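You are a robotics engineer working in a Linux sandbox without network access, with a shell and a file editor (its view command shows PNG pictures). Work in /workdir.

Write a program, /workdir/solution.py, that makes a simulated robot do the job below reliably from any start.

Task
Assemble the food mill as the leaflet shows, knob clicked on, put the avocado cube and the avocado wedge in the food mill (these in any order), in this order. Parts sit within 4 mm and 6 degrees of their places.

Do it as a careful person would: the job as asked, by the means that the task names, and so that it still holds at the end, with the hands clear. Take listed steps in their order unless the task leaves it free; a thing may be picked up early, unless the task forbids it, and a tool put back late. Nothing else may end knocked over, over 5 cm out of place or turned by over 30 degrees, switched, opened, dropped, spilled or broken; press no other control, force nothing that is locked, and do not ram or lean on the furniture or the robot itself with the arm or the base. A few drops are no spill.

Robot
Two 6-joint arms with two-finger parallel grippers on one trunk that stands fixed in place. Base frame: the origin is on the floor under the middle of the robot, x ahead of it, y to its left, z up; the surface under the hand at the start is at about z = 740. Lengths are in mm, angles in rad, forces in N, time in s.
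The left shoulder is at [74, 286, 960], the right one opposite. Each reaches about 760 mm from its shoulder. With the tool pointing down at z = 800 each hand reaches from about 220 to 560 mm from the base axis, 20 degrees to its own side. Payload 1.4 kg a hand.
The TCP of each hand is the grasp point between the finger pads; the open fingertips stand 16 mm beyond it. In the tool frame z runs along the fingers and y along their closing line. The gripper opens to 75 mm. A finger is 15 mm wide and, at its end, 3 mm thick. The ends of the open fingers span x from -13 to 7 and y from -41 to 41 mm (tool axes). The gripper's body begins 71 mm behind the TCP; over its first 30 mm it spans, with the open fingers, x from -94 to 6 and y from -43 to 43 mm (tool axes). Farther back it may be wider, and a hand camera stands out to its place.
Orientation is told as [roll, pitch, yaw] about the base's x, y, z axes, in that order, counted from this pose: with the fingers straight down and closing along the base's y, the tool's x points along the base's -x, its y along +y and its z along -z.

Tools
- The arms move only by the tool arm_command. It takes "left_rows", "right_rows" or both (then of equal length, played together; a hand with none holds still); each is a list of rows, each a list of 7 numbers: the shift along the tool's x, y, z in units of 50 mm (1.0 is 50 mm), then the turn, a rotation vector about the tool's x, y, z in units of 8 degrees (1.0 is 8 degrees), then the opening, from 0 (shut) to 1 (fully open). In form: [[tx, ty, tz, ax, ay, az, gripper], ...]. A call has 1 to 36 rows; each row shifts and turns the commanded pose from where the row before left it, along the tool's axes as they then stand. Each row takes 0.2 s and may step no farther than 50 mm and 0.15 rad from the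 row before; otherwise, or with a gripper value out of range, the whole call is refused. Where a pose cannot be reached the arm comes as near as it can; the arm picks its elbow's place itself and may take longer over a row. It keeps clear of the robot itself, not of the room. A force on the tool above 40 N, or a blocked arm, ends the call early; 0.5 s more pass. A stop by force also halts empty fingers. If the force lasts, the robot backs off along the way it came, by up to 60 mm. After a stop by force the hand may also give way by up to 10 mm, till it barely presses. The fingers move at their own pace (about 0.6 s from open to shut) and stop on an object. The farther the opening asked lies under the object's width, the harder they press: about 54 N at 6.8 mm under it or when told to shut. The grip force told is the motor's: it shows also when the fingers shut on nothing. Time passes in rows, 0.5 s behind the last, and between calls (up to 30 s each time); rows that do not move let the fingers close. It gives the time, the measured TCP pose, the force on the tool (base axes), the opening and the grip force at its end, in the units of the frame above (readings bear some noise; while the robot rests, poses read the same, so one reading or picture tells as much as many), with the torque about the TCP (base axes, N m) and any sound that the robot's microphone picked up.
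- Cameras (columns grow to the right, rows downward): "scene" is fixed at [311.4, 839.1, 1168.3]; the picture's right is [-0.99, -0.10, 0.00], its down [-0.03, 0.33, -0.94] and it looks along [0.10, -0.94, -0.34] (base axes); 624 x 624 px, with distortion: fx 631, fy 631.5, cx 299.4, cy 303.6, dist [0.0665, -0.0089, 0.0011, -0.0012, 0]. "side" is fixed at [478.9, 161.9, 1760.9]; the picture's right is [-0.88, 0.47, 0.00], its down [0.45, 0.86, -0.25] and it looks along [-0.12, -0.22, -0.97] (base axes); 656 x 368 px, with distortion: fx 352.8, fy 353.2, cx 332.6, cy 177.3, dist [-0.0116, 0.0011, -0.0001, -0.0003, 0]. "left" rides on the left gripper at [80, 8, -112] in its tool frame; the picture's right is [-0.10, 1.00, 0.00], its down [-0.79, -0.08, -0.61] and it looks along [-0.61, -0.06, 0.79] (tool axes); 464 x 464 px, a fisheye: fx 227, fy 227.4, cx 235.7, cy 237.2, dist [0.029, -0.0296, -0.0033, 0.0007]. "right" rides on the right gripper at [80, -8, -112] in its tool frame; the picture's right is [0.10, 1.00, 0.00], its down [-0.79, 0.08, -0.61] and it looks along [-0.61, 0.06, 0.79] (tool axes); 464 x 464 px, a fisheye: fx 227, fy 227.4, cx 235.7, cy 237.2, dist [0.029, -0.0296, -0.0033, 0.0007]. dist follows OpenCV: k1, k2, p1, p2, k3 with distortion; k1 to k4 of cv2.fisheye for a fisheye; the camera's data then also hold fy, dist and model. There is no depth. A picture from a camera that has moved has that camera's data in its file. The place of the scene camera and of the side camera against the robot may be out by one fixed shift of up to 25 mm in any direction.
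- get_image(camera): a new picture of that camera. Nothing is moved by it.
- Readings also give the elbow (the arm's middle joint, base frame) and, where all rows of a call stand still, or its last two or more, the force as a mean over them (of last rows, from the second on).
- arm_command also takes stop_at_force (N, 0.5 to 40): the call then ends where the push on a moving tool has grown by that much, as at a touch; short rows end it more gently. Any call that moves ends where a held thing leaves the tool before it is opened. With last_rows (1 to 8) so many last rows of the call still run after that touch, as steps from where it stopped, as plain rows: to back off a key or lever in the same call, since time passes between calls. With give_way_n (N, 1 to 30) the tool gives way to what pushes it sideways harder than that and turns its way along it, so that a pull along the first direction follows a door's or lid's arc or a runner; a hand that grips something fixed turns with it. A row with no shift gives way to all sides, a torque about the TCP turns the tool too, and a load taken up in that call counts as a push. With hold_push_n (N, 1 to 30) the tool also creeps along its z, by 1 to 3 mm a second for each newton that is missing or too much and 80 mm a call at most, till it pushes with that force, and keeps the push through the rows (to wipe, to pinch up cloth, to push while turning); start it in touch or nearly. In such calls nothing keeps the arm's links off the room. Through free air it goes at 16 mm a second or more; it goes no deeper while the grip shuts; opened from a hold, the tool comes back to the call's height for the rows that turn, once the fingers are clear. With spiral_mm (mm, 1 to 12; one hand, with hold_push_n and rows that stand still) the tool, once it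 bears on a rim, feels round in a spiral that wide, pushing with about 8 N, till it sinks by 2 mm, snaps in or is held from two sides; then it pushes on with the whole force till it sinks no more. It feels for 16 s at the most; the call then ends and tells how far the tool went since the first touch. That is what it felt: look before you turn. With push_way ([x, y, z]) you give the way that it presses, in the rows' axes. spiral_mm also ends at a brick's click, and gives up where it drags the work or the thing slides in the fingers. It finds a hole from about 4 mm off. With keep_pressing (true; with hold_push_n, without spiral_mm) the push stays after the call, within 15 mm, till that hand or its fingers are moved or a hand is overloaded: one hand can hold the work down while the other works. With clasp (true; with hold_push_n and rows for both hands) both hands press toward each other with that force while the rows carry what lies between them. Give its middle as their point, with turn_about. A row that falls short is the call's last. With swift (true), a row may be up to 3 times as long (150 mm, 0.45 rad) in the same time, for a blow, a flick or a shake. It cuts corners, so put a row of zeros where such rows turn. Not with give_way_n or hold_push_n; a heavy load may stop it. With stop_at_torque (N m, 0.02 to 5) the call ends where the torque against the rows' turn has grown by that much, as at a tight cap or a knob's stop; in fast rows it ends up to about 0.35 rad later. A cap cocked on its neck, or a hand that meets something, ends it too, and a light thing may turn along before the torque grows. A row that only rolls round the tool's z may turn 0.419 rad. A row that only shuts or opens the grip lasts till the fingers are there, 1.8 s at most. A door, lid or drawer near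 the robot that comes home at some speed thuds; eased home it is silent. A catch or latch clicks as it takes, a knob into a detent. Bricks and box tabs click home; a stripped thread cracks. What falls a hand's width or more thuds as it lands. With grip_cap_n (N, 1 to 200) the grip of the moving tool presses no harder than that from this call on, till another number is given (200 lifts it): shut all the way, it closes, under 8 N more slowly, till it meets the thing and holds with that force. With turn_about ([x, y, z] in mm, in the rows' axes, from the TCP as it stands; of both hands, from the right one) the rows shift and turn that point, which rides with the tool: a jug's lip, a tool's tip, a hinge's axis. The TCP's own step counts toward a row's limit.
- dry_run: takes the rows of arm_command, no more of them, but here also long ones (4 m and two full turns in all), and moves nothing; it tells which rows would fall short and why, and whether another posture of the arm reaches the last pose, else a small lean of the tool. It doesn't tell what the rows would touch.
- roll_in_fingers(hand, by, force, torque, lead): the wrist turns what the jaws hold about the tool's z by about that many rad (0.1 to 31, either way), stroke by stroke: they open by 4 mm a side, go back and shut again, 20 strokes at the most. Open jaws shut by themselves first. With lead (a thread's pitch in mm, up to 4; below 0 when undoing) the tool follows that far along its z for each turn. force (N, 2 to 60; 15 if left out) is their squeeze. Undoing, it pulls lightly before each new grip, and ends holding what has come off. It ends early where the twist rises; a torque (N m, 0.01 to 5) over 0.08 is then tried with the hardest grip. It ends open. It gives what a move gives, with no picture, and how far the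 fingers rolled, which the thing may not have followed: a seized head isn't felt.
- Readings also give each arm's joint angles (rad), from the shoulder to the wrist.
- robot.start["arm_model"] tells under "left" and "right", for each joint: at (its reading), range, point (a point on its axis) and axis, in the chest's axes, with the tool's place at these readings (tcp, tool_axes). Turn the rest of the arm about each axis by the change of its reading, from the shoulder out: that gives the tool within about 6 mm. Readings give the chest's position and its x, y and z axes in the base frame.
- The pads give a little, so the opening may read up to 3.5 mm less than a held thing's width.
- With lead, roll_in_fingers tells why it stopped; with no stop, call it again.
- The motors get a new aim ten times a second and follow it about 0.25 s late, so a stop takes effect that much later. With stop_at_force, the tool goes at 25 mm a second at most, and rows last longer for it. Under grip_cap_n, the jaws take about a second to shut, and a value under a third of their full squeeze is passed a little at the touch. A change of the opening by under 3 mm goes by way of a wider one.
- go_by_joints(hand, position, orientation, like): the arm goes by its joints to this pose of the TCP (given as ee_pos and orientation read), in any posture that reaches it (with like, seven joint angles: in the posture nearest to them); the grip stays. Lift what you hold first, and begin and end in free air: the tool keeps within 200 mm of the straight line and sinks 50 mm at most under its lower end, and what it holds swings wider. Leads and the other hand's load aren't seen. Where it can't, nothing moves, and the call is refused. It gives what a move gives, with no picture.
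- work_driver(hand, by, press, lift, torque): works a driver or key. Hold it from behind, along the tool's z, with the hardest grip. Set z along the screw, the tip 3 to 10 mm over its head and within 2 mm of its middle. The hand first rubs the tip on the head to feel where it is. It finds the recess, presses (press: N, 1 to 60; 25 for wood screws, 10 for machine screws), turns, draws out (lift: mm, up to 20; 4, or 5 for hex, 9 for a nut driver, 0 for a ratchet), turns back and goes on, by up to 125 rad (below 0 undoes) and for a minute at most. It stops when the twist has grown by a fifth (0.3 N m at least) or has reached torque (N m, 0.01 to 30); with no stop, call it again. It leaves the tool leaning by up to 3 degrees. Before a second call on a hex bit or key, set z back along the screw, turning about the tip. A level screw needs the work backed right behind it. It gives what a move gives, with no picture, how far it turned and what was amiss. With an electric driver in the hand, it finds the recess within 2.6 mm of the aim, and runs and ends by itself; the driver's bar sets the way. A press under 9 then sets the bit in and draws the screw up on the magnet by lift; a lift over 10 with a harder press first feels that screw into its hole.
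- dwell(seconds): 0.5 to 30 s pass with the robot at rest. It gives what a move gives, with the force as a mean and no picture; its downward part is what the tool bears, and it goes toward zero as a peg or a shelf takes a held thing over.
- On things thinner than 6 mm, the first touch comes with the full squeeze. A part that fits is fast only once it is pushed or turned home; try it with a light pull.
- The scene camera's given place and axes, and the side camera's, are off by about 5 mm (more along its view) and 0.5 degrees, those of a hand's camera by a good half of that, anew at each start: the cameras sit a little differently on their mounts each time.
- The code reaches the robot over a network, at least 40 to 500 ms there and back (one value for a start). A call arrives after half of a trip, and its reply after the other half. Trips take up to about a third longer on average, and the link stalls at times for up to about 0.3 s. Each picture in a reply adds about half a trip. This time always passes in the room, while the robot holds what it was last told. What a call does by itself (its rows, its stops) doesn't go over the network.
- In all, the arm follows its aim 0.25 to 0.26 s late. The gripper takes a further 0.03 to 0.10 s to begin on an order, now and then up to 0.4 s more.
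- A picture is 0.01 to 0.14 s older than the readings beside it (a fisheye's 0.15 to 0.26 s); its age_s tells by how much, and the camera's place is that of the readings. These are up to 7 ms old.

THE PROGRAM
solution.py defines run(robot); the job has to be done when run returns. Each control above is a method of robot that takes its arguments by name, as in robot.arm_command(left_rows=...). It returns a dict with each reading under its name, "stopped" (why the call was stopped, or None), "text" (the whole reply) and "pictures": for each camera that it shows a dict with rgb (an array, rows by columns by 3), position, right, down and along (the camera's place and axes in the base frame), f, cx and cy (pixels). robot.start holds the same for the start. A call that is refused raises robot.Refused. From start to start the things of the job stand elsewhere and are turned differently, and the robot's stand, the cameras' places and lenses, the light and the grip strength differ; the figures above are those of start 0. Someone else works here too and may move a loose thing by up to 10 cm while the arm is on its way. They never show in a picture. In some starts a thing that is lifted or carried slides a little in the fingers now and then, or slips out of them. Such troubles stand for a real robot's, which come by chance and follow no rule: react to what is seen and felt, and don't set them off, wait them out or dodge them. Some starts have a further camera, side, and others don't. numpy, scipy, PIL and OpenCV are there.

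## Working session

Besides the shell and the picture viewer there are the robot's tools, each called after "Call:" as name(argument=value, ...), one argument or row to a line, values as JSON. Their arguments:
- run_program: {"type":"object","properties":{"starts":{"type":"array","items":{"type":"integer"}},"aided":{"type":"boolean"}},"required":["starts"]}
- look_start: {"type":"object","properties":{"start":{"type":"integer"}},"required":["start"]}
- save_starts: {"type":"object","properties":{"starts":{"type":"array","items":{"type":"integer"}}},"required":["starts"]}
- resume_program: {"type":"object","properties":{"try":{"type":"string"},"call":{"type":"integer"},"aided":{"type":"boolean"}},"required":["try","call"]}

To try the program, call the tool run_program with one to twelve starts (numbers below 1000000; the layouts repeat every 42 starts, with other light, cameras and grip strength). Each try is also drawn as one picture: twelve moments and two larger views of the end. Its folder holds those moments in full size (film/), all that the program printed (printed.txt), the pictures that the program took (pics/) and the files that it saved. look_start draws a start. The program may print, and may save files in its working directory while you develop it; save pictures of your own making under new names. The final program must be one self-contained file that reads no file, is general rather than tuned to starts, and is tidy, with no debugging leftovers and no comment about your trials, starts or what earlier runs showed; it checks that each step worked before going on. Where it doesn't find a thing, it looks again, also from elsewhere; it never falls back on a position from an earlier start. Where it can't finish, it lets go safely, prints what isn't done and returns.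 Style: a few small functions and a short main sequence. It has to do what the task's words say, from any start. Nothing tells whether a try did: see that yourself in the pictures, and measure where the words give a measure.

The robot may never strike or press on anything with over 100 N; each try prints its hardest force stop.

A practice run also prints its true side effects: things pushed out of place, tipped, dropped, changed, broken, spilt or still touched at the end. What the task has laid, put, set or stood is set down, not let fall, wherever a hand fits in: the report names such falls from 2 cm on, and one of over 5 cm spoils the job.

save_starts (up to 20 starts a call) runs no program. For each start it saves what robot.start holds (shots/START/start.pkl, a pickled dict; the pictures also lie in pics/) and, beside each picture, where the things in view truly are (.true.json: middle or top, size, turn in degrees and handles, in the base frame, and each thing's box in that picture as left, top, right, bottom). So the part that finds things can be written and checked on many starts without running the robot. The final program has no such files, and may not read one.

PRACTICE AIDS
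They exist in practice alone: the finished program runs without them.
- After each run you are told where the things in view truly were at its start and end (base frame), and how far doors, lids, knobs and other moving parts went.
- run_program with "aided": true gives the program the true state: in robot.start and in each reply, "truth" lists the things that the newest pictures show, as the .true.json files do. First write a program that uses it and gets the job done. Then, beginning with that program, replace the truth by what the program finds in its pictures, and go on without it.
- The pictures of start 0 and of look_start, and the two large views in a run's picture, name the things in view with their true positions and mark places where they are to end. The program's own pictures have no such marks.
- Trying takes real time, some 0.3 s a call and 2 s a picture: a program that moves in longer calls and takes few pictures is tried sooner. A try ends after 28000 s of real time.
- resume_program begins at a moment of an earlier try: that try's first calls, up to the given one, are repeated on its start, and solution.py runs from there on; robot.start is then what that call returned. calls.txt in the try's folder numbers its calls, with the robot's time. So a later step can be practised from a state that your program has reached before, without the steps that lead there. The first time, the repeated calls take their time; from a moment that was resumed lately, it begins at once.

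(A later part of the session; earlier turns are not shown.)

```bash
cd /workdir; cat > tab.py <<'E'
import json,glob,pickle,sys,os
def truth(s):
    T={}
    for f in glob.glob(f'shots/{s}/pics/*.true.json'):
        for t in json.load(open(f))['things']: T.setdefault(t['name'],t)
    return T
if __name__=='__main__':
  names=['yellow pudding basin','mill hopper','sieve disc','crank paddle','oak peg board','coil spring','lock knob','avocado cube','avocado wedge']
  for s in list(range(46))+[84,85]:
    if not os.path.exists(f'shots/{s}'): continue
    T=truth(s)
    print(s,end=' ')
    for n in names:
        t=T.get(n)
        if not t: print(n[:5],'??',end=' | ');continue
        print(n.split()[-1][:4],*[int(v) for v in t['centre']],f"y{int(t['yaw'])}",f"T{t['tilt']}" if t['tilt'] else '',end='| ')
    print()
E
python3 tab.py; python3 -c "
from tab import *
import collections
c=collections.Counter()
for s in range(40):
    for n,t in truth(s).items(): c[n,tuple(t['size'])]+=1
for k in sorted(c): print(k,c[k])
"
```

```text
0 basi 426 0 776 y-91 | hopp 434 218 774 y78 | disc 549 -183 793 y20 | padd 407 -229 773 y118 T50| boar 400 -172 757 y-90 | spri 194 -115 750 y-92 | knob 312 49 749 y48 | cube 266 -282 756 y87 | wedg 264 -224 756 y99 | 
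1 basi 353 -87 776 y166 | hopp 358 172 774 y154 | disc 545 -276 793 y84 | padd 318 -388 767 y33 T57| boar 400 -272 757 y-90 | spri 547 -140 750 y15 | knob 378 -408 749 y-177 | cube 263 -239 756 y-109 | wedg 250 -296 756 y-97 | 
2 basi 491 20 776 y-92 | hopp 432 249 774 y108 | disc 580 -140 793 y-90 | padd 461 -186 800 y5 T2| boar 453 -214 757 y-85 | spri 267 -219 754 y11 | knob 257 -138 749 y74 | cube 325 -273 756 y120 | wedg 291 -226 756 y132 | 
3 basi 368 42 776 y22 | hopp 471 313 774 y74 | disc 581 -123 793 y-90 | padd 463 -160 800 y-6 T2| boar 449 -186 757 y-96 | spri 332 -263 750 y116 | knob 280 -212 749 y109 | cube 546 36 756 y-114 | wedg 528 -20 756 y-102 | 
4 basi 556 130 776 y-179 | hopp 496 347 774 y97 | disc 583 -14 793 y-82 | padd 343 -10 767 y33 T57| boar 461 -58 757 y-95 | spri 492 -166 750 y-147 | knob 470 14 761 y36 | cube 361 131 756 y-172 | wedg 305 117 756 y-160 | 
5 basi 378 117 776 y-103 | hopp 390 335 774 y-91 | disc 544 -16 793 y-89 | padd 415 -53 800 y5 T2| boar 407 -82 757 y-85 | spri 533 114 750 y29 | knob 279 -192 752 y-165 T85| cube 240 -136 756 y-10 | wedg 298 -140 756 y2 | 
6 basi 370 111 776 y-96 | hopp 413 355 774 y86 | disc 469 -81 793 y-95 | padd 310 -68 800 y-1 T2| boar 299 -96 757 y-91 | spri 370 -207 750 y0 | knob 207 -53 749 y156 | cube 213 95 756 y-84 | wedg 226 38 756 y-72 | 
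7 basi 528 102 776 y-73 | hopp 555 346 774 y78 | disc 638 -69 793 y-77 | padd 510 -94 800 y0 T2| boar 500 -122 757 y-90 | spri 557 -259 750 y-33 | knob 659 97 749 y-96 | cube 334 -165 756 y35 | wedg 377 -126 756 y47 | 
8 basi 436 -28 776 y88 | hopp 397 163 774 y172 | disc 529 -187 793 y15 | padd 275 -95 767 y-55 T57| boar 386 -237 757 y-82 | spri 254 -304 750 y-79 | knob 310 -243 752 y-112 T143| cube 259 -222 756 y96 | wedg 248 -166 756 y108 | 
9 basi 445 29 776 y16 | hopp 452 248 774 y-164 | disc 586 -154 793 y-98 | padd 497 -181 773 y51 T65| boar 450 -172 757 y-90 | spri 301 3 750 y105 | knob 624 38 749 y31 | cube 320 -206 756 y97 | wedg 307 -149 756 y109 | 
10 basi 502 122 776 y-94 | hopp 446 348 774 y-34 | disc 570 -43 793 y-82 | padd 348 79 767 y-64 T57| boar 450 -72 757 y-90 | spri 330 -147 750 y159 | knob 611 -146 749 y60 | cube 287 -50 756 y8 | wedg 343 -36 756 y20 | 
11 basi 428 -62 776 y-51 | hopp 446 188 774 y101 | disc 535 -244 793 y-85 | padd 412 -234 800 y-5 T2| boar 400 -260 757 y-95 | spri 193 -208 750 y39 | knob 433 -394 749 y-149 | cube 281 -216 756 y-98 | wedg 278 -274 756 y-86 | 
12 basi 457 65 776 y-90 | hopp 434 298 774 y-125 | disc 582 -113 793 y-84 | padd 349 -161 767 y-88 T57| boar 453 -165 757 y-92 | spri 286 -10 750 y35 | knob 353 -283 749 y50 | cube 274 -73 756 y-93 | wedg 277 -131 756 y-81 | 
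13 basi 524 -95 776 y-89 | hopp 443 131 774 y78 | disc 627 -296 793 y-88 | padd 494 -278 800 y-6 T2| boar 481 -305 757 y-96 | spri 406 -30 750 y-127 | knob 632 -128 749 y-61 | cube 357 -197 756 y102 | wedg 340 -141 756 y114 | 
14 basi 468 -19 776 y-89 | hopp 387 201 774 y-85 | disc 325 -262 793 y-20 | padd 556 -152 767 y131 T57| boar 450 -222 757 y-90 | spri 560 -302 750 y170 | knob 380 -169 749 y0 | cube 345 -120 756 y172 | wedg 287 -118 756 y-176 | 
15 basi 479 5 776 y170 | hopp 386 240 774 y64 | disc 511 -142 793 y-90 | padd 400 -231 773 y116 T50| oak p ?? | spri 315 -137 750 y47 | knob 532 -235 749 y-3 | cube 245 -119 756 y86 | wedg 243 -61 756 y98 | 
16 basi 418 121 776 y-4 | hopp 331 345 774 y77 | disc 482 -86 793 y-89 | padd 299 152 767 y84 T57| boar 367 -129 757 y-89 | spri 386 -238 750 y-164 | knob 396 -140 761 y-85 | cube 251 -147 756 y164 | wedg 194 -137 756 y176 | 
17 basi 465 -82 776 y-153 | hopp 379 170 774 y64 | disc 540 -243 793 y-84 | padd 319 -294 771 y-83 T71| boar 402 -296 757 y-95 | spri 294 -405 750 y-5 | knob 540 -327 749 y129 | cube 269 -104 756 y-59 | wedg 304 -151 756 y-47 | 
18 basi 440 104 776 y-93 | hopp 346 348 774 y35 | disc 523 -33 793 y-90 | padd 405 -44 800 y-4 T2| boar 393 -71 757 y-94 | spri 251 -138 750 y-80 | knob 394 -195 749 y38 | cube 274 77 756 y-122 | wedg 248 25 756 y-110 | 
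19 basi 357 73 776 y88 | hopp 550 237 774 y95 | disc 590 -42 793 y-83 | padd 459 -75 800 y-12 T2| boar 443 -100 757 y-102 | spri 245 -58 750 y-28 | knob 483 87 749 y-170 | cube 314 -129 756 y78 | wedg 319 -72 756 y90 | 
20 basi 441 -81 776 y150 | hopp 462 175 774 y61 | disc 590 -259 793 y-97 | padd 460 -244 800 y0 T2| boar 450 -272 757 y-90 | spri 582 -130 750 y49 | knob 420 -369 749 y-46 | cube 331 -331 756 y-108 | wedg 319 -388 756 y-96 | 
21 basi 497 -39 776 y-83 | hopp 406 194 774 y55 | disc 607 -199 793 y-111 | padd 461 -228 800 y0 T2| boar 451 -256 757 y-90 | spri 363 -85 750 y-110 | knob 317 -328 749 y-103 | cube 330 -165 756 y115 | wedg 300 -115 756 y127 | 
22 basi 510 -53 776 y-87 | hopp 458 142 774 y-176 | disc 630 -190 793 y-90 | padd 498 -218 800 y15 T2| boar 496 -248 757 y-75 | spri 392 -125 750 y122 | knob 335 -60 749 y14 | cube 373 -203 756 y-105 | wedg 364 -260 756 y-93 | 
23 basi 393 -75 776 y-174 | hopp 454 169 774 y112 | disc 636 -215 793 y-104 | padd 588 -50 767 y30 T57| boar 500 -272 757 y-90 | spri 684 -78 747 y47 T90| knob 656 -124 749 y-93 | cube 381 -263 756 y-86 | wedg 391 -320 756 y-74 | 
24 basi 465 60 776 y-90 | hopp 403 234 774 y-177 | disc 594 -114 793 y-88 | padd 329 97 767 y88 T57| boar 465 -116 757 y-88 | spri 563 39 750 y-113 | knob 464 -107 761 y-43 | cube 330 -175 756 y64 | wedg 350 -121 756 y76 | 
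25 basi 435 90 776 y26 | hopp 438 328 774 y91 | disc 215 57 793 y71 | padd 317 -185 773 y119 T50| boar 350 -122 757 y-90 | spri 296 81 750 y118 | knob 391 -239 749 y-43 | cube 186 -122 756 y22 | wedg 238 -95 756 y34 | 
26 basi 503 19 776 y-91 | hopp 436 208 774 y-178 | disc 607 -128 793 y-77 | padd 442 -173 800 y15 T2| boar 439 -202 757 y-75 | spri 476 -315 750 y-104 | knob 321 -130 749 y55 | cube 352 -23 756 y75 | wedg 361 34 756 y87 | 
27 basi 544 -27 776 y-81 | hopp 391 190 774 y95 | disc 634 -220 793 y-87 | padd 316 -230 767 y132 T57| boar 487 -235 757 y-94 | spri 403 -18 750 y60 | knob 396 -279 749 y-27 T180| cube 340 -146 756 y54 | wedg 368 -96 756 y66 | 
28 basi 577 -11 776 y-96 | hopp 470 181 774 y-2 | disc 407 9 793 y153 | padd 432 -326 767 y-163 T57| boar 500 -222 757 y-90 | spri 569 -270 750 y126 | knob 609 -256 749 y11 | cube 370 -218 756 y-117 | wedg 349 -272 756 y-105 | 
29 basi 359 77 776 y-104 | hopp 380 332 774 y-119 | disc 497 -116 793 y-75 | padd 363 -104 800 y5 T2| boar 355 -133 757 y-85 | spri 228 -221 750 y-160 | knob 237 -15 749 y-16 | cube 217 -94 756 y-97 | wedg 216 -152 756 y-85 | 
30 basi 520 11 776 y-6 | hopp 410 320 774 y73 | disc 580 -150 793 y-79 | padd 315 14 767 y-114 T57| boar 450 -172 757 y-90 | spri 248 -242 750 y-155 | knob 344 -294 749 y-166 | cube 329 -71 756 y71 | wedg 342 -14 756 y83 | 
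31 basi 319 31 776 y-1 | hopp 396 210 774 y7 | disc 580 -141 793 y-91 | padd 319 -255 767 y3 T57| boar 453 -209 757 y-98 | spri 462 -206 762 y160 | knob 440 -61 749 y155 | cube 553 42 756 y-157 | wedg 503 13 756 y-145 | 
32 basi 358 19 776 y106 | hopp 478 269 774 y97 | disc 568 -16 793 y-87 | padd 532 -138 800 y0 T2| boar 522 -166 757 y-90 | spri 482 25 750 y43 | knob 481 -295 749 y82 | cube 372 -176 756 y-120 | wedg 348 -229 756 y-108 | 
33 basi 386 -99 776 y171 | hopp 354 143 774 y-130 | disc 532 -210 793 y-94 | padd 408 -288 800 y-16 T2| boar 390 -312 757 y-106 | spri 384 -375 762 y-90 | knob 263 -115 749 y-2 | cube 270 -285 756 y-99 | wedg 267 -343 756 y-87 | 
34 basi 415 -40 776 y-90 | hopp 369 173 774 y-169 | disc 530 -218 793 y-89 | padd 368 -144 771 y-144 T71| boar 400 -222 757 y-90 | spri 311 -26 750 y80 | knob 518 -24 749 y-38 | cube 255 -122 756 y-67 | wedg 283 -172 756 y-55 | 
35 basi 495 -67 776 y-95 | hopp 443 151 774 y97 | disc 643 -175 793 y-99 | padd 473 -214 800 y-7 T2| boar 459 -241 757 y-97 | spri 529 -374 750 y10 | knob 678 -45 749 y-163 | cube 344 -284 756 y-104 | wedg 335 -342 756 y-92 | 
36 basi 354 123 776 y17 | hopp 380 331 774 y-170 | disc 530 -90 793 y-90 | padd 333 -113 771 y-74 T71| boar 415 -120 757 y-87 | spri 501 -201 750 y-89 | knob 533 -165 749 y139 | cube 274 -108 756 y102 | wedg 255 -53 756 y114 | 
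37 basi 370 -73 776 y-86 | hopp 328 148 774 y99 | disc 540 -292 793 y-92 | padd 446 -247 773 y69 T65| boar 395 -269 757 y-93 | spri 553 -113 750 y164 | knob 516 -117 749 y-167 | cube 241 -264 756 y-94 | wedg 243 -322 756 y-82 | 
38 basi 520 -89 776 y-103 | hopp 453 147 774 y-136 | disc 634 -275 793 y-78 | padd 341 -181 767 y-78 T57| boar 500 -272 757 y-90 | spri 674 -174 750 y16 | knob 407 -229 749 y-89 | cube 382 -338 756 y-136 | wedg 345 -382 756 y-124 | 
39 basi 423 31 776 y-169 | hopp 331 226 774 y171 | disc 488 -143 793 y-98 | padd 252 -243 767 y79 T57| boar 350 -172 757 y-90 | spri 467 -222 750 y-95 | knob 304 -25 749 y-125 | cube 226 65 756 y-109 | wedg 213 8 756 y-97 | 
40 basi 415 -90 776 y-90 | hopp 409 80 774 y-180 | disc 539 -288 793 y-168 | padd 374 -263 800 y-2 T2| boar 363 -291 757 y-92 | spri 309 -66 750 y-158 | knob 522 -87 749 y134 | cube 281 -128 756 y110 | wedg 256 -76 756 y122 | 
41 basi 491 -19 776 y-90 | hopp 396 234 774 y-127 | disc 587 -159 793 y-97 | padd 454 -184 800 y1 T2| boar 444 -212 757 y-89 | spri 497 -357 750 y-21 | knob 298 -114 749 y95 | cube 332 -285 756 y81 | wedg 335 -227 756 y93 | 
42 basi 426 0 776 y-91 | hopp 434 219 774 y78 | disc 549 -182 793 y20 | padd 407 -229 773 y118 T50| boar 400 -172 757 y-90 | spri 194 -115 750 y-92 | knob 312 49 749 y48 | cube 266 -282 756 y87 | wedg 264 -224 756 y99 | 
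43 basi 353 -87 776 y166 | hopp 358 172 774 y154 | disc 545 -276 793 y84 | padd 318 -388 767 y33 T57| boar 400 -272 757 y-90 | spri 547 -140 750 y15 | knob 378 -408 749 y-177 | cube 263 -239 756 y-109 | wedg 250 -296 756 y-97 | 
44 basi 491 20 776 y-92 | hopp 432 249 774 y108 | disc 580 -140 793 y-90 | padd 461 -186 800 y5 T2| boar 453 -214 757 y-85 | spri 266 -219 754 y11 | knob 257 -138 749 y74 | cube 325 -273 756 y120 | wedg 291 -226 756 y132 | 
45 basi 368 42 776 y22 | hopp 471 313 774 y74 | disc 582 -123 793 y-89 | padd 463 -159 800 y-6 T2| boar 449 -186 757 y-96 | spri 332 -263 750 y116 | knob 280 -212 749 y109 | cube 546 36 756 y-114 | wedg 528 -20 756 y-102 | 
84 basi 426 0 776 y-91 | hopp 434 218 774 y78 | disc 549 -183 793 y20 | padd 407 -229 773 y118 T50| boar 400 -172 757 y-90 | spri 194 -115 750 y-92 | knob 312 49 749 y48 | cube 266 -282 756 y87 | wedg 264 -224 756 y99 | 
85 basi 353 -87 776 y166 | hopp 358 172 774 y154 | disc 545 -276 793 y84 | padd 318 -388 767 y33 T57| boar 400 -272 757 y-90 | spri 547 -140 750 y15 | knob 378 -408 749 y-177 | cube 263 -239 756 y-109 | wedg 250 -296 756 y-97 | Traceback (most recent call last):
  File "<string>", line 6, in <module>
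    for n,t in truth(s).items(): c[n,tuple(t['size'])]+=1
                                           ~^^^^^^^^
KeyError: 'size'
```

```bash
cd /workdir; python3 -c "
import cv2, numpy as np, os
i=cv2.imread('shots/4/pics/000_scene.png')[110:460,310:624]
cv2.imwrite('v/a.png',cv2.resize(i,None,fx=4,fy=4,interpolation=cv2.INTER_CUBIC))
"
```

```text
(no output)
```

View /workdir/v/a.png

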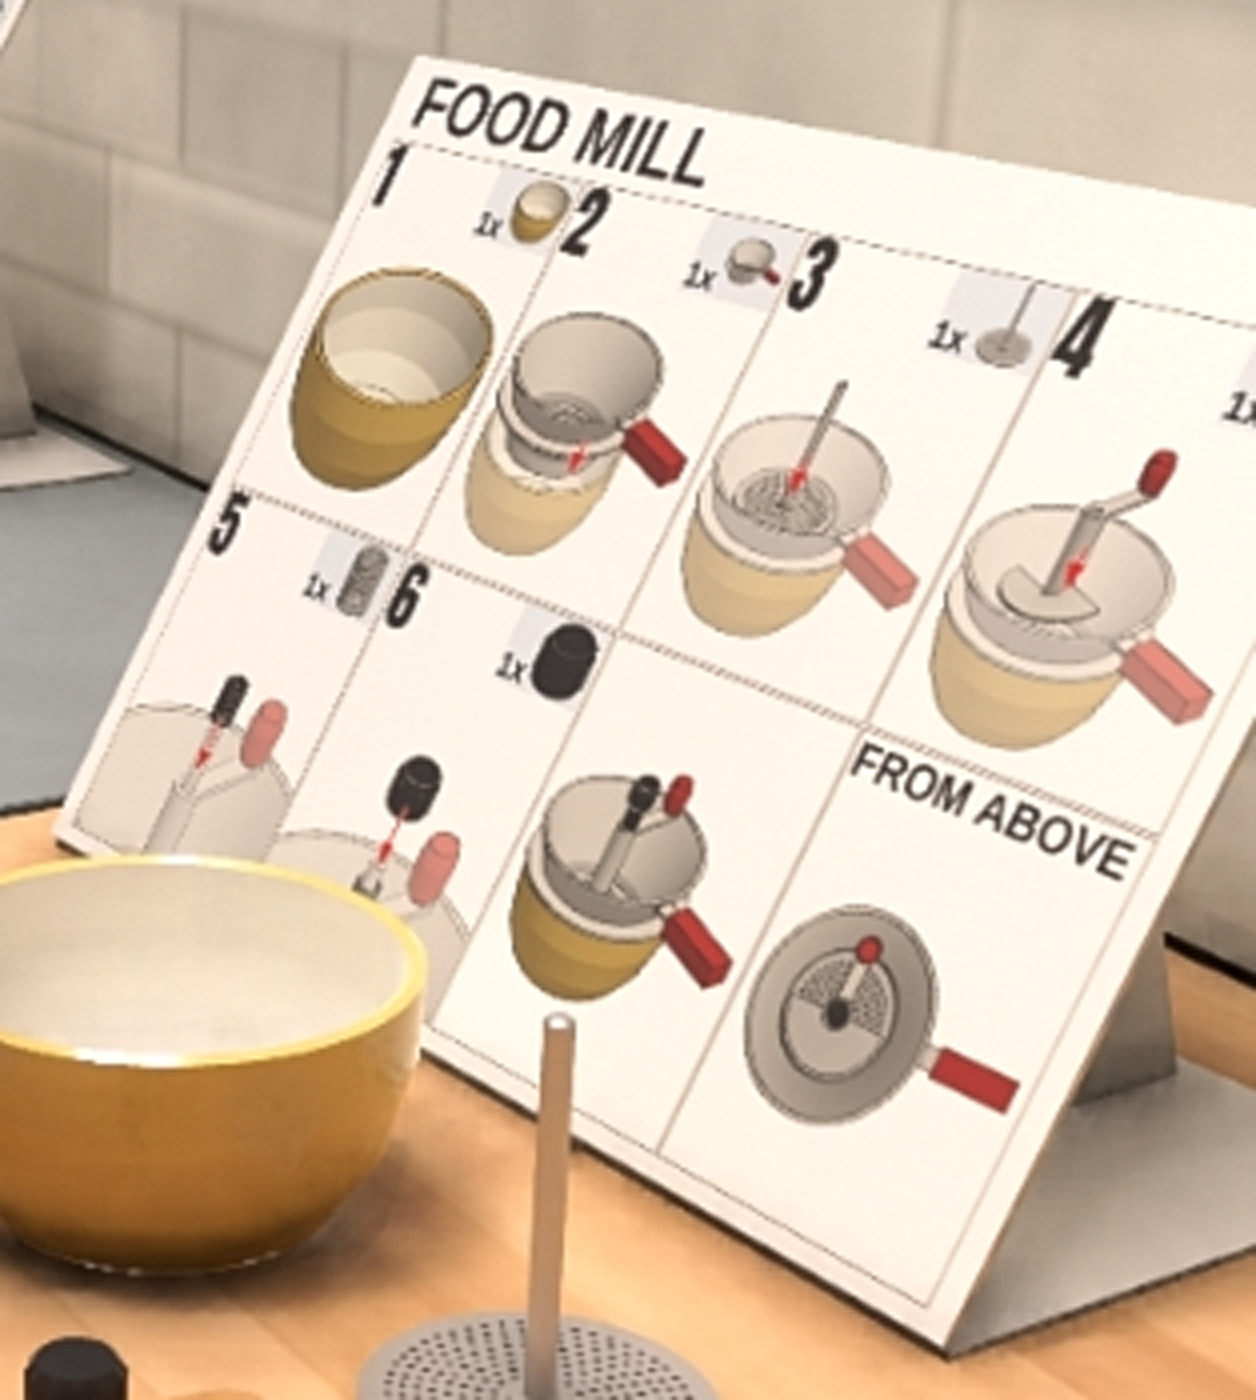

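```bash
cd /workdir; python3 -c "
from tab import *
import collections
c=collections.Counter()
ex={}
for s in range(42):
    for n,t in truth(s).items():
        k=(n,tuple(t.get('size',())),tuple(t.keys()))
        c[k]+=1; ex[k]=(s,t)
for k in sorted(c): print(k[:2],c[k],ex[k] if 'centre' not in k[2] or len(k[2])>7 else '')
import pickle,numpy as np
for s in list(range(12))+[42,43,84,85]:
    d=pickle.load(open(f'shots/{s}/start.pkl','rb'))
    p=d['pictures']
    print(s,d['left_ee_pos'],d['right_ee_pos'],p['scene']['position'],p['scene']['f'],p['side']['position'],p['side']['f'],p['left']['f'],p['left']['cx'],p['left']['cy'],p['left']['dist'],p['right']['f'])
"; which gcc g++ cc clang; python3 --version; python3 -c "import numba" ; python3 -c "import matplotlib"; python3 -c "import mujoco"
python3 -c "
import cv2, numpy as np, os
ims=[cv2.imread(f'shots/{s}/pics/000_{c}.png') for s in (1,2,4,8) for c in ('right','left')]
cv2.imwrite('v/a.png',np.vstack([np.hstack(ims[:4]),np.hstack(ims[4:])]))
"
```

```text
('avocado cube', (25.0, 30.0, 24.0)) 42 
('avocado wedge', (25.0, 50.0, 24.0)) 42 
('blue tasting dish', (126.0, 70.0, 9.0)) 42 
('bridge rest', (138.0, 56.0, 14.0)) 1 
('brown carton', (200.0, 111.0, 4.0)) 1 
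('brown carton front bottom flap', ()) 1 (15, {'name': 'brown carton front bottom flap', 'centre': [306.0, -540.0, 742.0], 'handles': [[277.0, -508.0, 742.0]], 'moves': 'turns', 'axis': [0.0, 1.0, 0.0], 'pivot': [345.0, -540.0, 742.0], 'now': 0.0, 'shut_open': [90.0, 0.0], 'box': [165, 108, 222, 149]})
('brown carton left bottom flap', ()) 8 (38, {'name': 'brown carton left bottom flap', 'centre': [410.0, -615.0, 748.0], 'handles': [[380.0, -639.0, 749.0]], 'moves': 'turns', 'axis': [0.0, -1.0, 0.03], 'pivot': [448.0, -615.0, 748.0], 'now': 0.0, 'shut_open': [90.0, 0.0], 'box': [414, 64, 434, 80]})
('brown carton left wall', ()) 1 (15, {'name': 'brown carton left wall', 'centre': [400.0, -515.0, 748.0], 'moves': 'turns', 'axis': [-1.0, 0.0, 0.0], 'pivot': [400.0, -590.0, 749.0], 'now': 2.0, 'shut_open': [90.0, 0.0], 'box': [148, 132, 211, 184]})
('can lid', (84.0, 84.0, 25.0)) 2 
('chocolate tub', (47.0, 47.0, 54.0)) 7 
('chocolate tub', (47.0, 47.0, 54.0)) 33 
('churn bridge', (236.0, 32.0, 10.0)) 1 
('coil spring', (15.0, 15.0, 20.0)) 8 
('coil spring', (15.0, 15.0, 20.0)) 34 
('condensed milk tin', (54.0, 54.0, 66.0)) 8 
('condensed milk tin', (54.0, 54.0, 66.0)) 34 
('crank paddle', (100.0, 83.0, 97.0)) 42 
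('food mill', (92.0, 92.0)) 42 (41, {'name': 'food mill', 'top': [418.0, 265.0, 765.0], 'size': [92.0, 92.0], 'yaw': 143.0})
('lock knob', (24.0, 24.0, 18.0)) 4 
('lock knob', (24.0, 24.0, 18.0)) 38 
('mill hopper', (228.0, 152.0, 68.0)) 42 
('oak peg board', (150.0, 100.0, 34.0)) 41 
('sieve disc', (89.0, 89.0, 106.0)) 42 
('sprinkles jar', (44.0, 44.0, 75.0)) 15 
('sprinkles jar', (44.0, 44.0, 75.0)) 27 
('vanilla bottle', (34.0, 34.0, 82.0)) 14 
('vanilla bottle', (34.0, 34.0, 82.0)) 26 
('wafer box', (70.0, 36.0, 80.0)) 3 
('wafer box', (70.0, 36.0, 80.0)) 27 
('yellow pudding basin', (144.0, 144.0, 72.0)) 42 
0 [265.7, 59.0, 979.3] [324.6, -224.2, 978.7] [ 311.4  839.1 1168.3] 631.0 [ 478.9  161.9 1760.9] 352.8 227.0 235.7 237.2 [ 0.029  -0.0296 -0.0033  0.0007] 227.0
1 [272.4, -2.8, 980.5] [290.0, -266.7, 1024.7] [   77.5 -1206.   1204.8] 796.7 [ 193.    43.3 1747.1] 438.2 227.0 235.7 237.2 [ 0.029  -0.0296 -0.0033  0.0007] 227.0
2 [268.5, 46.5, 979.3] [286.9, -169.6, 1026.1] [  72.6 -714.5 1185.8] 534.9 [  20.1  269.4 2063. ] 498.8 227.0 235.7 237.2 [ 0.029  -0.0296 -0.0033  0.0007] 227.0
3 [316.7, 107.1, 979.8] [316.4, -104.1, 979.7] [-137.1 -956.4 1109.1] 859.0 [ 403.6 -134.9 2102.7] 498.8 227.0 235.7 237.2 [ 0.029  -0.0296 -0.0033  0.0007] 227.0
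4 [283.5, 177.2, 1023.9] [263.7, -71.2, 1017.9] [ 140.1 -601.9 1159.7] 833.9 [ 691.3  111.2 1679.6] 383.5 227.0 235.7 237.2 [ 0.029  -0.0296 -0.0033  0.0007] 227.0
5 [273.1, 191.7, 1020.3] [314.2, -111.2, 979.8] [ 266.8  940.6 1075.5] 714.2 [  43.7  126.2 2082.9] 498.8 227.0 235.7 237.2 [ 0.029  -0.0296 -0.0033  0.0007] 227.0
6 [295.0, 157.1, 1027.9] [267.0, -59.0, 978.8] [ 132.5  927.1 1111.3] 628.8 [ 136.9 -184.4 1688.2] 495.6 227.0 235.7 237.2 [ 0.029  -0.0296 -0.0033  0.0007] 227.0
7 [306.2, 130.8, 978.5] [303.5, -136.8, 978.7] [ 125.1 -697.7 1128.7] 851.9 [ 233.   258.8 1769.6] 418.1 227.0 235.7 237.2 [ 0.029  -0.0296 -0.0033  0.0007] 227.0
8 [268.0, 56.5, 979.8] [292.3, -264.8, 1004.5] [ 216.2  749.1 1212.6] 749.9 [ 111.8  330.9 2041.8] 498.8 227.0 235.7 237.2 [ 0.029  -0.0296 -0.0033  0.0007] 227.0
9 [263.4, 77.6, 979.6] [295.2, -155.4, 979.8] [  20.6 -708.9 1062.8] 820.1 [ 619.4  273.9 1724.5] 408.1 227.0 235.7 237.2 [ 0.029  -0.0296 -0.0033  0.0007] 227.0
10 [303.1, 140.4, 978.3] [261.1, -87.8, 1029.4] [ 253.  -717.8 1120.7] 530.8 [ 609.   240.1 1799.1] 442.9 227.0 235.7 237.2 [ 0.029  -0.0296 -0.0033  0.0007] 227.0
11 [269.9, 44.1, 980.1] [283.2, -273.9, 979.5] [  268.  -1175.8  1303.8] 814.7 [ 645.8  251.5 2044.3] 498.8 227.0 235.7 237.2 [ 0.029  -0.0296 -0.0033  0.0007] 227.0
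42 [267.9, 55.6, 978.8] [301.4, -253.8, 978.5] [  69.1  795.  1164.3] 580.8 [  27.6  -95.8 2087.3] 498.8 227.0 235.7 237.2 [ 0.029  -0.0296 -0.0033  0.0007] 227.0
43 [273.2, 20.2, 980.5] [299.1, -256.3, 979.7] [  33.5 -822.8 1178. ] 553.8 [  73.4    8.  1723.6] 424.4 227.0 235.7 237.2 [ 0.029  -0.0296 -0.0033  0.0007] 227.0
84 [269.5, 47.2, 979.2] [296.5, -260.0, 978.7] [ 229.4  851.4 1087.7] 757.1 [ 1.1000e+00 -7.6900e+01  2.0816e+03] 498.8 227.0 235.7 237.2 [ 0.029  -0.0296 -0.0033  0.0007] 227.0
85 [273.4, 15.6, 1001.7] [302.1, -335.5, 979.7] [ -39.8 -795.  1162.8] 597.9 [ 451.1    5.6 1752.3] 377.4 227.0 235.7 237.2 [ 0.029  -0.0296 -0.0033  0.0007] 227.0
Python 3.13.15which: no gcc in (/usr/local/sbin:/usr/local/bin:/usr/sbin:/usr/bin:/sbin:/bin)
which: no g++ in (/usr/local/sbin:/usr/local/bin:/usr/sbin:/usr/bin:/sbin:/bin)
which: no cc in (/usr/local/sbin:/usr/local/bin:/usr/sbin:/usr/bin:/sbin:/bin)
which: no clang in (/usr/local/sbin:/usr/local/bin:/usr/sbin:/usr/bin:/sbin:/bin)
Traceback (most recent call last):
  File "<string>", line 1, in <module>
    import numba
ModuleNotFoundError: No module named 'numba'
Traceback (most recent call last):
  File "<string>", line 1, in <module>
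    import matplotlib
ModuleNotFoundError: No module named 'matplotlib'
```

View /workdir/v/a.png

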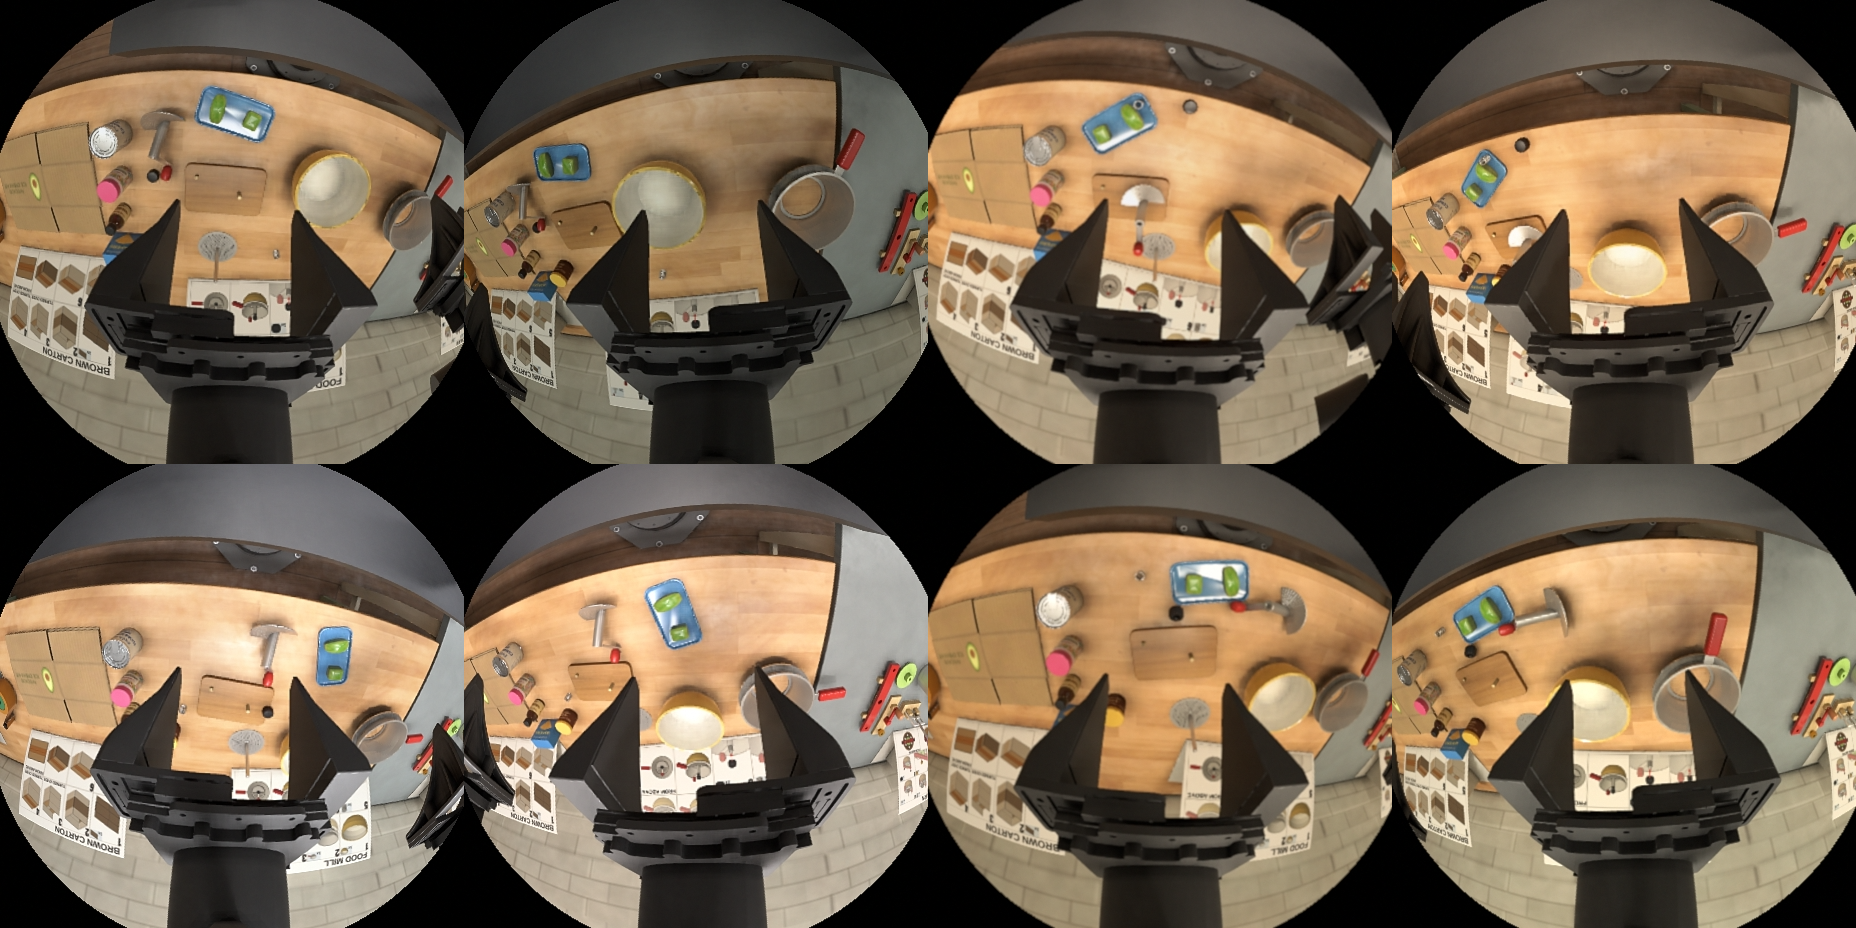

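```bash
cd /workdir; cat > solution.py <<'E'
import numpy as np, pickle, time, os, sys
from scipy.spatial.transform import Rotation as Rot
DOWN=np.diag([-1.,1,-1])
def ori(rpy): return Rot.from_euler('xyz',rpy).as_matrix()@DOWN
def rows(p0,R0,p1,R1,g,step=30,turn=0.12):
    rv=Rot.from_matrix(R0.T@R1).as_rotvec()
    n=int(max(1,np.ceil(np.linalg.norm(p1-p0)/step),np.ceil(np.linalg.norm(rv)/turn)))
    out=[];R=R0
    for i in range(n):
        out.append([*(R.T@(p1-p0)/n/50),*(rv/n/np.radians(8)),g]); R=R@Rot.from_rotvec(rv/n).as_matrix()
    return out
def run(robot):
    print(os.getcwd(), sys.version, [m for m in dir(robot) if not m.startswith('_')])
    s=robot.start
    print(s['truth'][:3] if isinstance(s['truth'],list) else s['truth'])
    t0=time.time()
    r=robot.arm_command(right_rows=[[0,0,0,0,0,0,1]])
    print(time.time()-t0, r.keys(), list(r['pictures'])); print(r['text'])
    for i in range(3):
        r=robot.arm_command(right_rows=[[0,0,0,0,0,0,1]]); print(r['t'],r['right_ee_pos'],r['right_orientation'])
    for d in ([-1,0,0],[1,0,0],[0,1,0],[0,-1,0],[0,0,1],[0,0,-1],[.04,0,0],[.04,0,0],[.04,0,0],[.04,0,0],[.04,0,0],[-.04,0,0],[-.04,0,0],[-.04,0,0],[-.04,0,0],[-.04,0,0]):
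        r=robot.arm_command(right_rows=[[*d,0,0,0,1]]); print(d,r['t'],r['right_ee_pos'],r['right_orientation'],r['right_wrist_force'],r['right_joint angles'])
        r=robot.dwell(seconds=0.5); print('   ',r['t'],r['right_ee_pos'],r['right_orientation'],r['right_wrist_force'])
    t0=time.time()
    r=robot.get_image(camera='right'); print(time.time()-t0, r.keys()); print(r['text'])
    print(r.get('truth'))
    r=robot.dry_run(right_rows=[[-10,0,0,0,0,0,1]]); print(r)
    r=robot.dry_run(right_rows=[[-1,0,0,0,0,0,1]]); print(r)
E
```

```text
(no output)
```

Call:
run_program(
  starts=[2],
  aided=true,
)

```text
start 2: the program ran to its end; ended at 35 s after 39 calls; force stops 0; side effects: none; picture: runs/004_start2/film.png
truly, at the start (base frame, mm): yellow pudding basin middle [491.0, 20.0, 776.0], turned -92.0 degrees; mill hopper middle [432.0, 249.0, 774.0], turned 108.0 degrees; sieve disc middle [580.0, -140.0, 793.0], turned -90.0 degrees; crank paddle middle [461.0, -186.0, 800.0], turned 5.0 degrees; coil spring middle [267.0, -219.0, 754.0], turned 11.0 degrees; lock knob middle [257.0, -138.0, 749.0], turned 74.0 degrees; avocado cube middle [325.0, -273.0, 756.0], turned 120.0 degrees; food mill top [444.0, 213.0, 765.0], turned 18.0 degrees; avocado wedge middle [291.0, -226.0, 756.0], turned 132.0 degrees; blue tasting dish middle [308.0, -250.0, 744.0], turned 126.0 degrees; oak peg board middle [453.0, -214.0, 757.0], turned -85.0 degrees; condensed milk tin middle [347.0, -375.0, 773.0], turned -90.0 degrees; sprinkles jar middle [432.0, -375.0, 777.0], turned -90.0 degrees; chocolate tub middle [557.0, -297.0, 767.0], turned -90.0 degrees; vanilla bottle middle [510.0, -383.0, 781.0], turned -90.0 degrees; wafer box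 middle [590.0, -383.0, 780.0], turned -90.0 degrees
truly, at the end (base frame, mm): yellow pudding basin middle [491.0, 20.0, 776.0], turned -92.0 degrees; mill hopper middle [432.0, 249.0, 774.0], turned 108.0 degrees; sieve disc middle [580.0, -140.0, 793.0], turned -90.0 degrees; crank paddle middle [461.0, -186.0, 800.0], turned 5.0 degrees; coil spring middle [267.0, -219.0, 754.0], turned 11.0 degrees; lock knob middle [257.0, -138.0, 749.0], turned 74.0 degrees; avocado cube middle [325.0, -273.0, 756.0], turned 120.0 degrees; food mill top [444.0, 213.0, 765.0], turned 18.0 degrees; avocado wedge middle [291.0, -226.0, 756.0], turned 132.0 degrees; blue tasting dish middle [308.0, -250.0, 744.0], turned 126.0 degrees; oak peg board middle [453.0, -214.0, 757.0], turned -85.0 degrees; condensed milk tin middle [347.0, -375.0, 773.0], turned -90.0 degrees; sprinkles jar middle [432.0, -375.0, 777.0], turned -90.0 degrees; chocolate tub middle [557.0, -297.0, 767.0], turned -90.0 degrees; vanilla bottle middle [510.0, -383.0, 781.0], turned -90.0 degrees
truly, parts that move: brown carton left bottom flap turns from 90 (shut) to 0 (open) degrees: 0 at the start, 0 to 0 on the way, 0 at the end
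b', 'centre': [557.0, -297.0, 767.0], 'size': [47.0, 47.0, 54.0], 'yaw': -90.0, 'tilt': 0, 'foot_top_z': [740.0, 794.0]}, {'name': 'vanilla bottle', 'centre': [510.0, -383.0, 781.0], 'size': [34.0, 34.0, 82.0], 'yaw': -90.0, 'tilt': 0, 'foot_top_z': [740.0, 822.0]}], 'pictures': {}}
{'stopped': None, 'text': 'every row is in reach', 'every row is in reach': '', 'truth': [{'name': 'yellow pudding basin', 'centre': [491.0, 20.0, 776.0], 'size': [144.0, 144.0, 72.0], 'yaw': -92.0, 'tilt': 0, 'foot_top_z': [740.0, 812.0]}, {'name': 'mill hopper', 'centre': [432.0, 249.0, 774.0], 'size': [228.0, 152.0, 68.0], 'yaw': 108.0, 'tilt': 0, 'foot_top_z': [740.0, 808.0]}, {'name': 'sieve disc', 'centre': [580.0, -140.0, 793.0], 'size': [89.0, 89.0, 106.0], 'yaw': -90.0, 'tilt': 0, 'foot_top_z': [740.0, 846.0]}, {'name': 'crank paddle', 'centre': [461.0, -186.0, 800.0], 'size': [100.0, 83.0, 97.0], 'yaw': 5.0, 'tilt': 2, 'foot_top_z': [750.0, 851.0]}, {'name': 'coil spring', 'centre': [267.0, -219.0, 754.0], 'size': [15.0, 15.0, 20.0], 'yaw': 11.0, 'tilt': 0, 'foot_top_z': [744.0, 764.0]}, {'name': 'lock knob', 'centre': [257.0, -138.0, 749.0], 'size': [24.0, 24.0, 18.0], 'yaw': 74.0, 'tilt': 0, 'foot_top_z': [740.0, 758.0]}, {'name': 'avocado cube', 'centre': [325.0, -273.0, 756.0], 'size': [25.0, 30.0, 24.0], 'yaw': 120.0, 'tilt': 0, 'foot_top_z': [744.0, 768.0]}, {'name': 'food mill', 'top': [444.0, 213.0, 765.0], 'size': [92.0, 92.0], 'yaw': 18.0}, {'name': 'avocado wedge', 'centre': [291.0, -226.0, 756.0], 'size': [25.0, 50.0, 24.0], 'yaw': 132.0, 'tilt': 0, 'foot_top_z': [744.0, 768.0]}, {'name': 'blue tasting dish', 'centre': [308.0, -250.0, 744.0], 'size': [126.0, 70.0, 9.0], 'yaw': 126.0, 'tilt': 0, 'foot_top_z': [740.0, 749.0]}, {'name': 'oak peg board', 'centre': [453.0, -214.0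, 757.0], 'size': [150.0, 100.0, 34.0], 'yaw': -85.0, 'tilt': 0, 'foot_top_z': [740.0, 774.0]}, {'name': 'condensed milk tin', 'centre': [347.0, -375.0, 773.0], 'size': [54.0, 54.0, 66.0], 'yaw': -90.0, 'tilt': 0, 'foot_top_z': [740.0, 806.0]}, {'name': 'sprinkles jar', 'centre': [432.0, -375.0, 777.0], 'size': [44.0, 44.0, 75.0], 'yaw': -90.0, 'tilt': 0, 'foot_top_z': [740.0, 815.0]}, {'name': 'chocolate tub', 'centre': [557.0, -297.0, 767.0], 'size': [47.0, 47.0, 54.0], 'yaw': -90.0, 'tilt': 0, 'foot_top_z': [740.0, 794.0]}, {'name': 'vanilla bottle', 'centre': [510.0, -383.0, 781.0], 'size': [34.0, 34.0, 82.0], 'yaw': -90.0, 'tilt': 0, 'foot_top_z': [740.0, 822.0]}], 'pictures': {}}
```

```bash
cd /workdir; ls -R runs | head -40; cut -c1-260 runs/004_start2/printed.txt | head -90; head -5 runs/004_start2/calls.txt
```

```text
runs:
004_start2

runs/004_start2:
calls.txt
film
film.png
pics
printed.txt
solution.py

runs/004_start2/film:
00_0s.png
01_5s.png
02_5s.png
03_11s.png
04_17s.png
05_17s.png
06_23s.png
07_23s.png
08_29s.png
09_34s.png
10_34s.png
11_35s.png

runs/004_start2/pics:
000_left.json
000_left.png
000_right.json
000_right.png
000_scene.json
000_scene.png
000_side.json
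000_side.png
043_right.json
043_right.png
/workdir/runs/004_start2 3.13.15 (main, Aug  5 2026, 12:25:43) [GCC 15.3.0] ['Refused', 'start']
[{'name': 'yellow pudding basin', 'centre': [491.0, 20.0, 776.0], 'size': [144.0, 144.0, 72.0], 'yaw': -92.0, 'tilt': 0, 'foot_top_z': [740.0, 812.0]}, {'name': 'mill hopper', 'centre': [432.0, 249.0, 774.0], 'size': [228.0, 152.0, 68.0], 'yaw': 108.0, 'tilt':
0.6036970615386963 dict_keys(['stopped', 'text', 't', 'left_ee_pos', 'left_orientation', 'left_wrist_force', 'left_mean force', 'left_torque', 'left_width', 'left_finger_force', 'left_joint angles', 'left_elbow', 'right_ee_pos', 'right_orientation', 'right_wri
t: 0.8
left_ee_pos: [268.6, 46.4, 979.3]
left_orientation: [-0.005, 0.002, -0.003]
left_wrist_force: [0.1, -0.2, -0.1]
left_mean force: [0.27, -0.04, -0.1]
left_torque: [-0.01, -0.01, -0.01]
left_width: 75.1
left_finger_force: 0.0
left_joint angles: [0.785, 0.33, 0.0, 1.443, 1.367, 1.566, 0.782]
left_elbow: [135.0, 224.6, 1211.5]
right_ee_pos: [286.9, -169.8, 1026.1]
right_orientation: [0.002, 0.0, 0.002]
right_wrist_force: [-0.2, 0.0, 0.0]
right_mean force: [-0.02, -0.28, -0.07]
right_torque: [0.0, 0.04, 0.03]
right_width: 75.3
right_finger_force: 0.1
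right_joint angles: [0.445, 0.122, 0.0, 1.513, 1.506, 1.569, 0.443]
right_elbow: [110.2, -280.2, 1221.3]
right joints allow a turn about the tool's z of: [1.571, -2.618]
chest position: [-0.1, -0.0, 959.8]
chest axes: [[1.0, 0.0, 0.0], [0.0, 1.0, 0.0], [0.0, 0.0, 1.0]]
1.7 [286.9, -169.8, 1026.1] [0.002, 0.0, 0.002]
2.5 [286.9, -169.8, 1026.1] [0.002, 0.0, 0.002]
3.3 [286.9, -169.8, 1026.1] [0.002, 0.0, 0.002]
[-1, 0, 0] 4.1 [325.5, -171.6, 1025.8] [0.002, 0.0, 0.0] [-5.7, -1.8, -3.9] [0.393, 0.262, 0.0, 1.346, 1.534, 1.569, 0.391]
    5.2 [325.9, -171.1, 1025.8] [0.002, -0.002, 0.002] [-1.4, -0.3, -0.9]
[1, 0, 0] 6.0 [278.2, -171.5, 1026.7] [0.003, -0.002, 0.004] [2.9, 1.0, 2.9] [0.456, 0.087, 0.0, 1.548, 1.503, 1.569, 0.452]
    7.1 [277.7, -171.8, 1026.3] [0.002, 0.002, 0.004] [1.5, 1.3, 1.8]
[0, 1, 0] 8.0 [274.4, -123.1, 1021.7] [0.002, 0.005, 0.003] [-5.1, -3.9, -4.0] [0.599, 0.173, 0.0, 1.473, 1.499, 1.567, 0.595]
    9.1 [274.1, -122.1, 1021.7] [0.004, 0.004, 0.003] [-0.8, -1.3, -0.7]
[0, -1, 0] 9.9 [274.2, -167.1, 1021.9] [0.003, 0.0, 0.001] [2.6, 2.0, 1.6] [0.473, 0.079, 0.0, 1.578, 1.484, 1.567, 0.473]
    11.0 [273.4, -168.5, 1020.8] [0.002, 0.002, 0.0] [0.6, 1.1, 1.3]
[0, 0, 1] 11.8 [274.5, -168.9, 973.8] [0.003, 0.0, 0.003] [2.5, 1.3, 3.2] [0.468, 0.066, 0.0, 1.782, 1.293, 1.569, 0.466]
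    12.9 [274.7, -169.1, 973.4] [0.003, 0.0, 0.001] [0.9, 0.9, 0.6]
[0, 0, -1] 13.9 [273.6, -171.5, 1022.9] [0.005, -0.003, 0.001] [-3.5, -1.7, -2.1] [0.461, 0.066, 0.0, 1.585, 1.484, 1.569, 0.459]
    15.0 [273.8, -171.5, 1022.8] [0.005, -0.003, 0.001] [-2.3, -0.4, -1.5]
[0.04, 0, 0] 15.8 [273.6, -171.2, 1022.9] [0.005, -0.003, 0.003] [-1.6, -0.5, -1.5] [0.463, 0.066, 0.0, 1.585, 1.484, 1.569, 0.459]
    16.9 [273.6, -171.2, 1022.9] [0.005, -0.005, 0.003] [-1.4, -0.2, -1.7]
[0.04, 0, 0] 17.8 [273.2, -170.4, 1023.1] [0.005, -0.005, 0.001] [1.0, 1.1, 0.9] [0.466, 0.066, 0.0, 1.585, 1.484, 1.569, 0.463]
    18.9 [273.2, -170.4, 1023.1] [0.005, -0.005, 0.003] [-0.5, -0.1, 0.1]
[0.04, 0, 0] 19.7 [272.6, -169.8, 1022.8] [0.005, -0.005, 0.003] [1.1, 0.4, -0.7] [0.469, 0.066, 0.0, 1.587, 1.484, 1.569, 0.466]
    20.8 [272.6, -169.8, 1022.8] [0.005, -0.005, 0.003] [0.8, 0.2, 1.1]
[0.04, 0, 0] 21.6 [271.2, -168.6, 1023.3] [0.005, -0.005, 0.003] [0.8, 0.3, 0.0] [0.475, 0.061, 0.0, 1.588, 1.485, 1.567, 0.471]
    22.7 [271.3, -168.7, 1023.3] [0.005, -0.005, 0.003] [1.6, 0.0, 0.5]
[0.04, 0, 0] 23.6 [268.7, -169.3, 1024.0] [0.007, -0.007, 0.003] [3.0, 0.5, 2.3] [0.476, 0.052, 0.0, 1.595, 1.485, 1.567, 0.473]
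    24.6 [268.1, -169.3, 1023.7] [0.006, -0.005, 0.003] [0.5, 0.6, -0.3]
[-0.04, 0, 0] 25.5 [268.5, -169.7, 1023.7] [0.006, -0.005, 0.001] [0.4, 0.1, -0.6] [0.475, 0.051, 0.0, 1.597, 1.485, 1.567, 0.473]
    26.7 [268.5, -169.7, 1023.7] [0.006, -0.005, 0.001] [-0.2, 0.5, 0.6]
[-0.04, 0, 0] 27.5 [268.6, -170.1, 1023.8] [0.006, -0.005, 0.001] [-0.7, -0.4, 0.0] [0.473, 0.052, 0.0, 1.597, 1.485, 1.569, 0.473]
    28.6 [268.6, -170.2, 1023.8] [0.006, -0.005, 0.001] [-0.5, 0.0, -0.2]
[-0.04, 0, 0] 29.4 [270.6, -170.3, 1022.2] [0.002, 0.002, 0.002] [-2.4, -0.9, -1.4] [0.469, 0.063, 0.0, 1.592, 1.487, 1.569, 0.468]
    30.5 [270.6, -170.3, 1022.2] [0.002, 0.002, 0.002] [-1.7, -0.6, -1.5]
[-0.04, 0, 0] 31.4 [272.8, -170.1, 1023.0] [0.003, -0.002, 0.001] [-1.2, -1.1, -0.9] [0.468, 0.068, 0.0, 1.585, 1.487, 1.569, 0.466]
    32.5 [272.8, -170.1, 1023.0] [0.003, -0.002, 0.001] [-1.1, -0.6, -1.5]
[-0.04, 0, 0] 33.3 [275.0, -169.9, 1023.7] [0.003, -0.004, 0.001] [-0.9, -0.2, -0.9] [0.464, 0.075, 0.0, 1.574, 1.489, 1.569, 0.464]
    34.4 [275.0, -169.8, 1023.7] [0.005, -0.004, 0.001] [-1.1, 0.2, -1.0]
1.1136057376861572 dict_keys(['stopped', 'text', 'taken', 'truth', 'pictures'])
taken
[{'name': 'yellow pudding basin', 'centre': [491.0, 20.0, 776.0], 'size': [144.0, 144.0, 72.0], 'yaw': -92.0, 'tilt': 0, 'foot_top_z': [740.0, 812.0]}, {'name': 'mill hopper', 'centre': [432.0, 249.0, 774.0], 'size': [228.0, 152.0, 68.0], 'yaw': 108.0, 'tilt':
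{'stopped': None, 'text': 'right hand would fall short: row 1 (row 1: joint 4 at its end (1 is at the shoulder); short by 440.0 mm and 0.0 rad; no clear posture reaches the last pose from here)', 'right hand would fall short': 'row 1 (row 1: joint 4 at its end
{'stopped': None, 'text': 'every row is in reach', 'every row is in reach': '', 'truth': [{'name': 'yellow pudding basin', 'centre': [491.0, 20.0, 776.0], 'size': [144.0, 144.0, 72.0], 'yaw': -92.0, 'tilt': 0, 'foot_top_z': [740.0, 812.0]}, {'name': 'mill hopp
1 0.8 s arm_command
2 1.7 s arm_command
3 2.5 s arm_command
4 3.3 s arm_command
5 4.1 s arm_command
```

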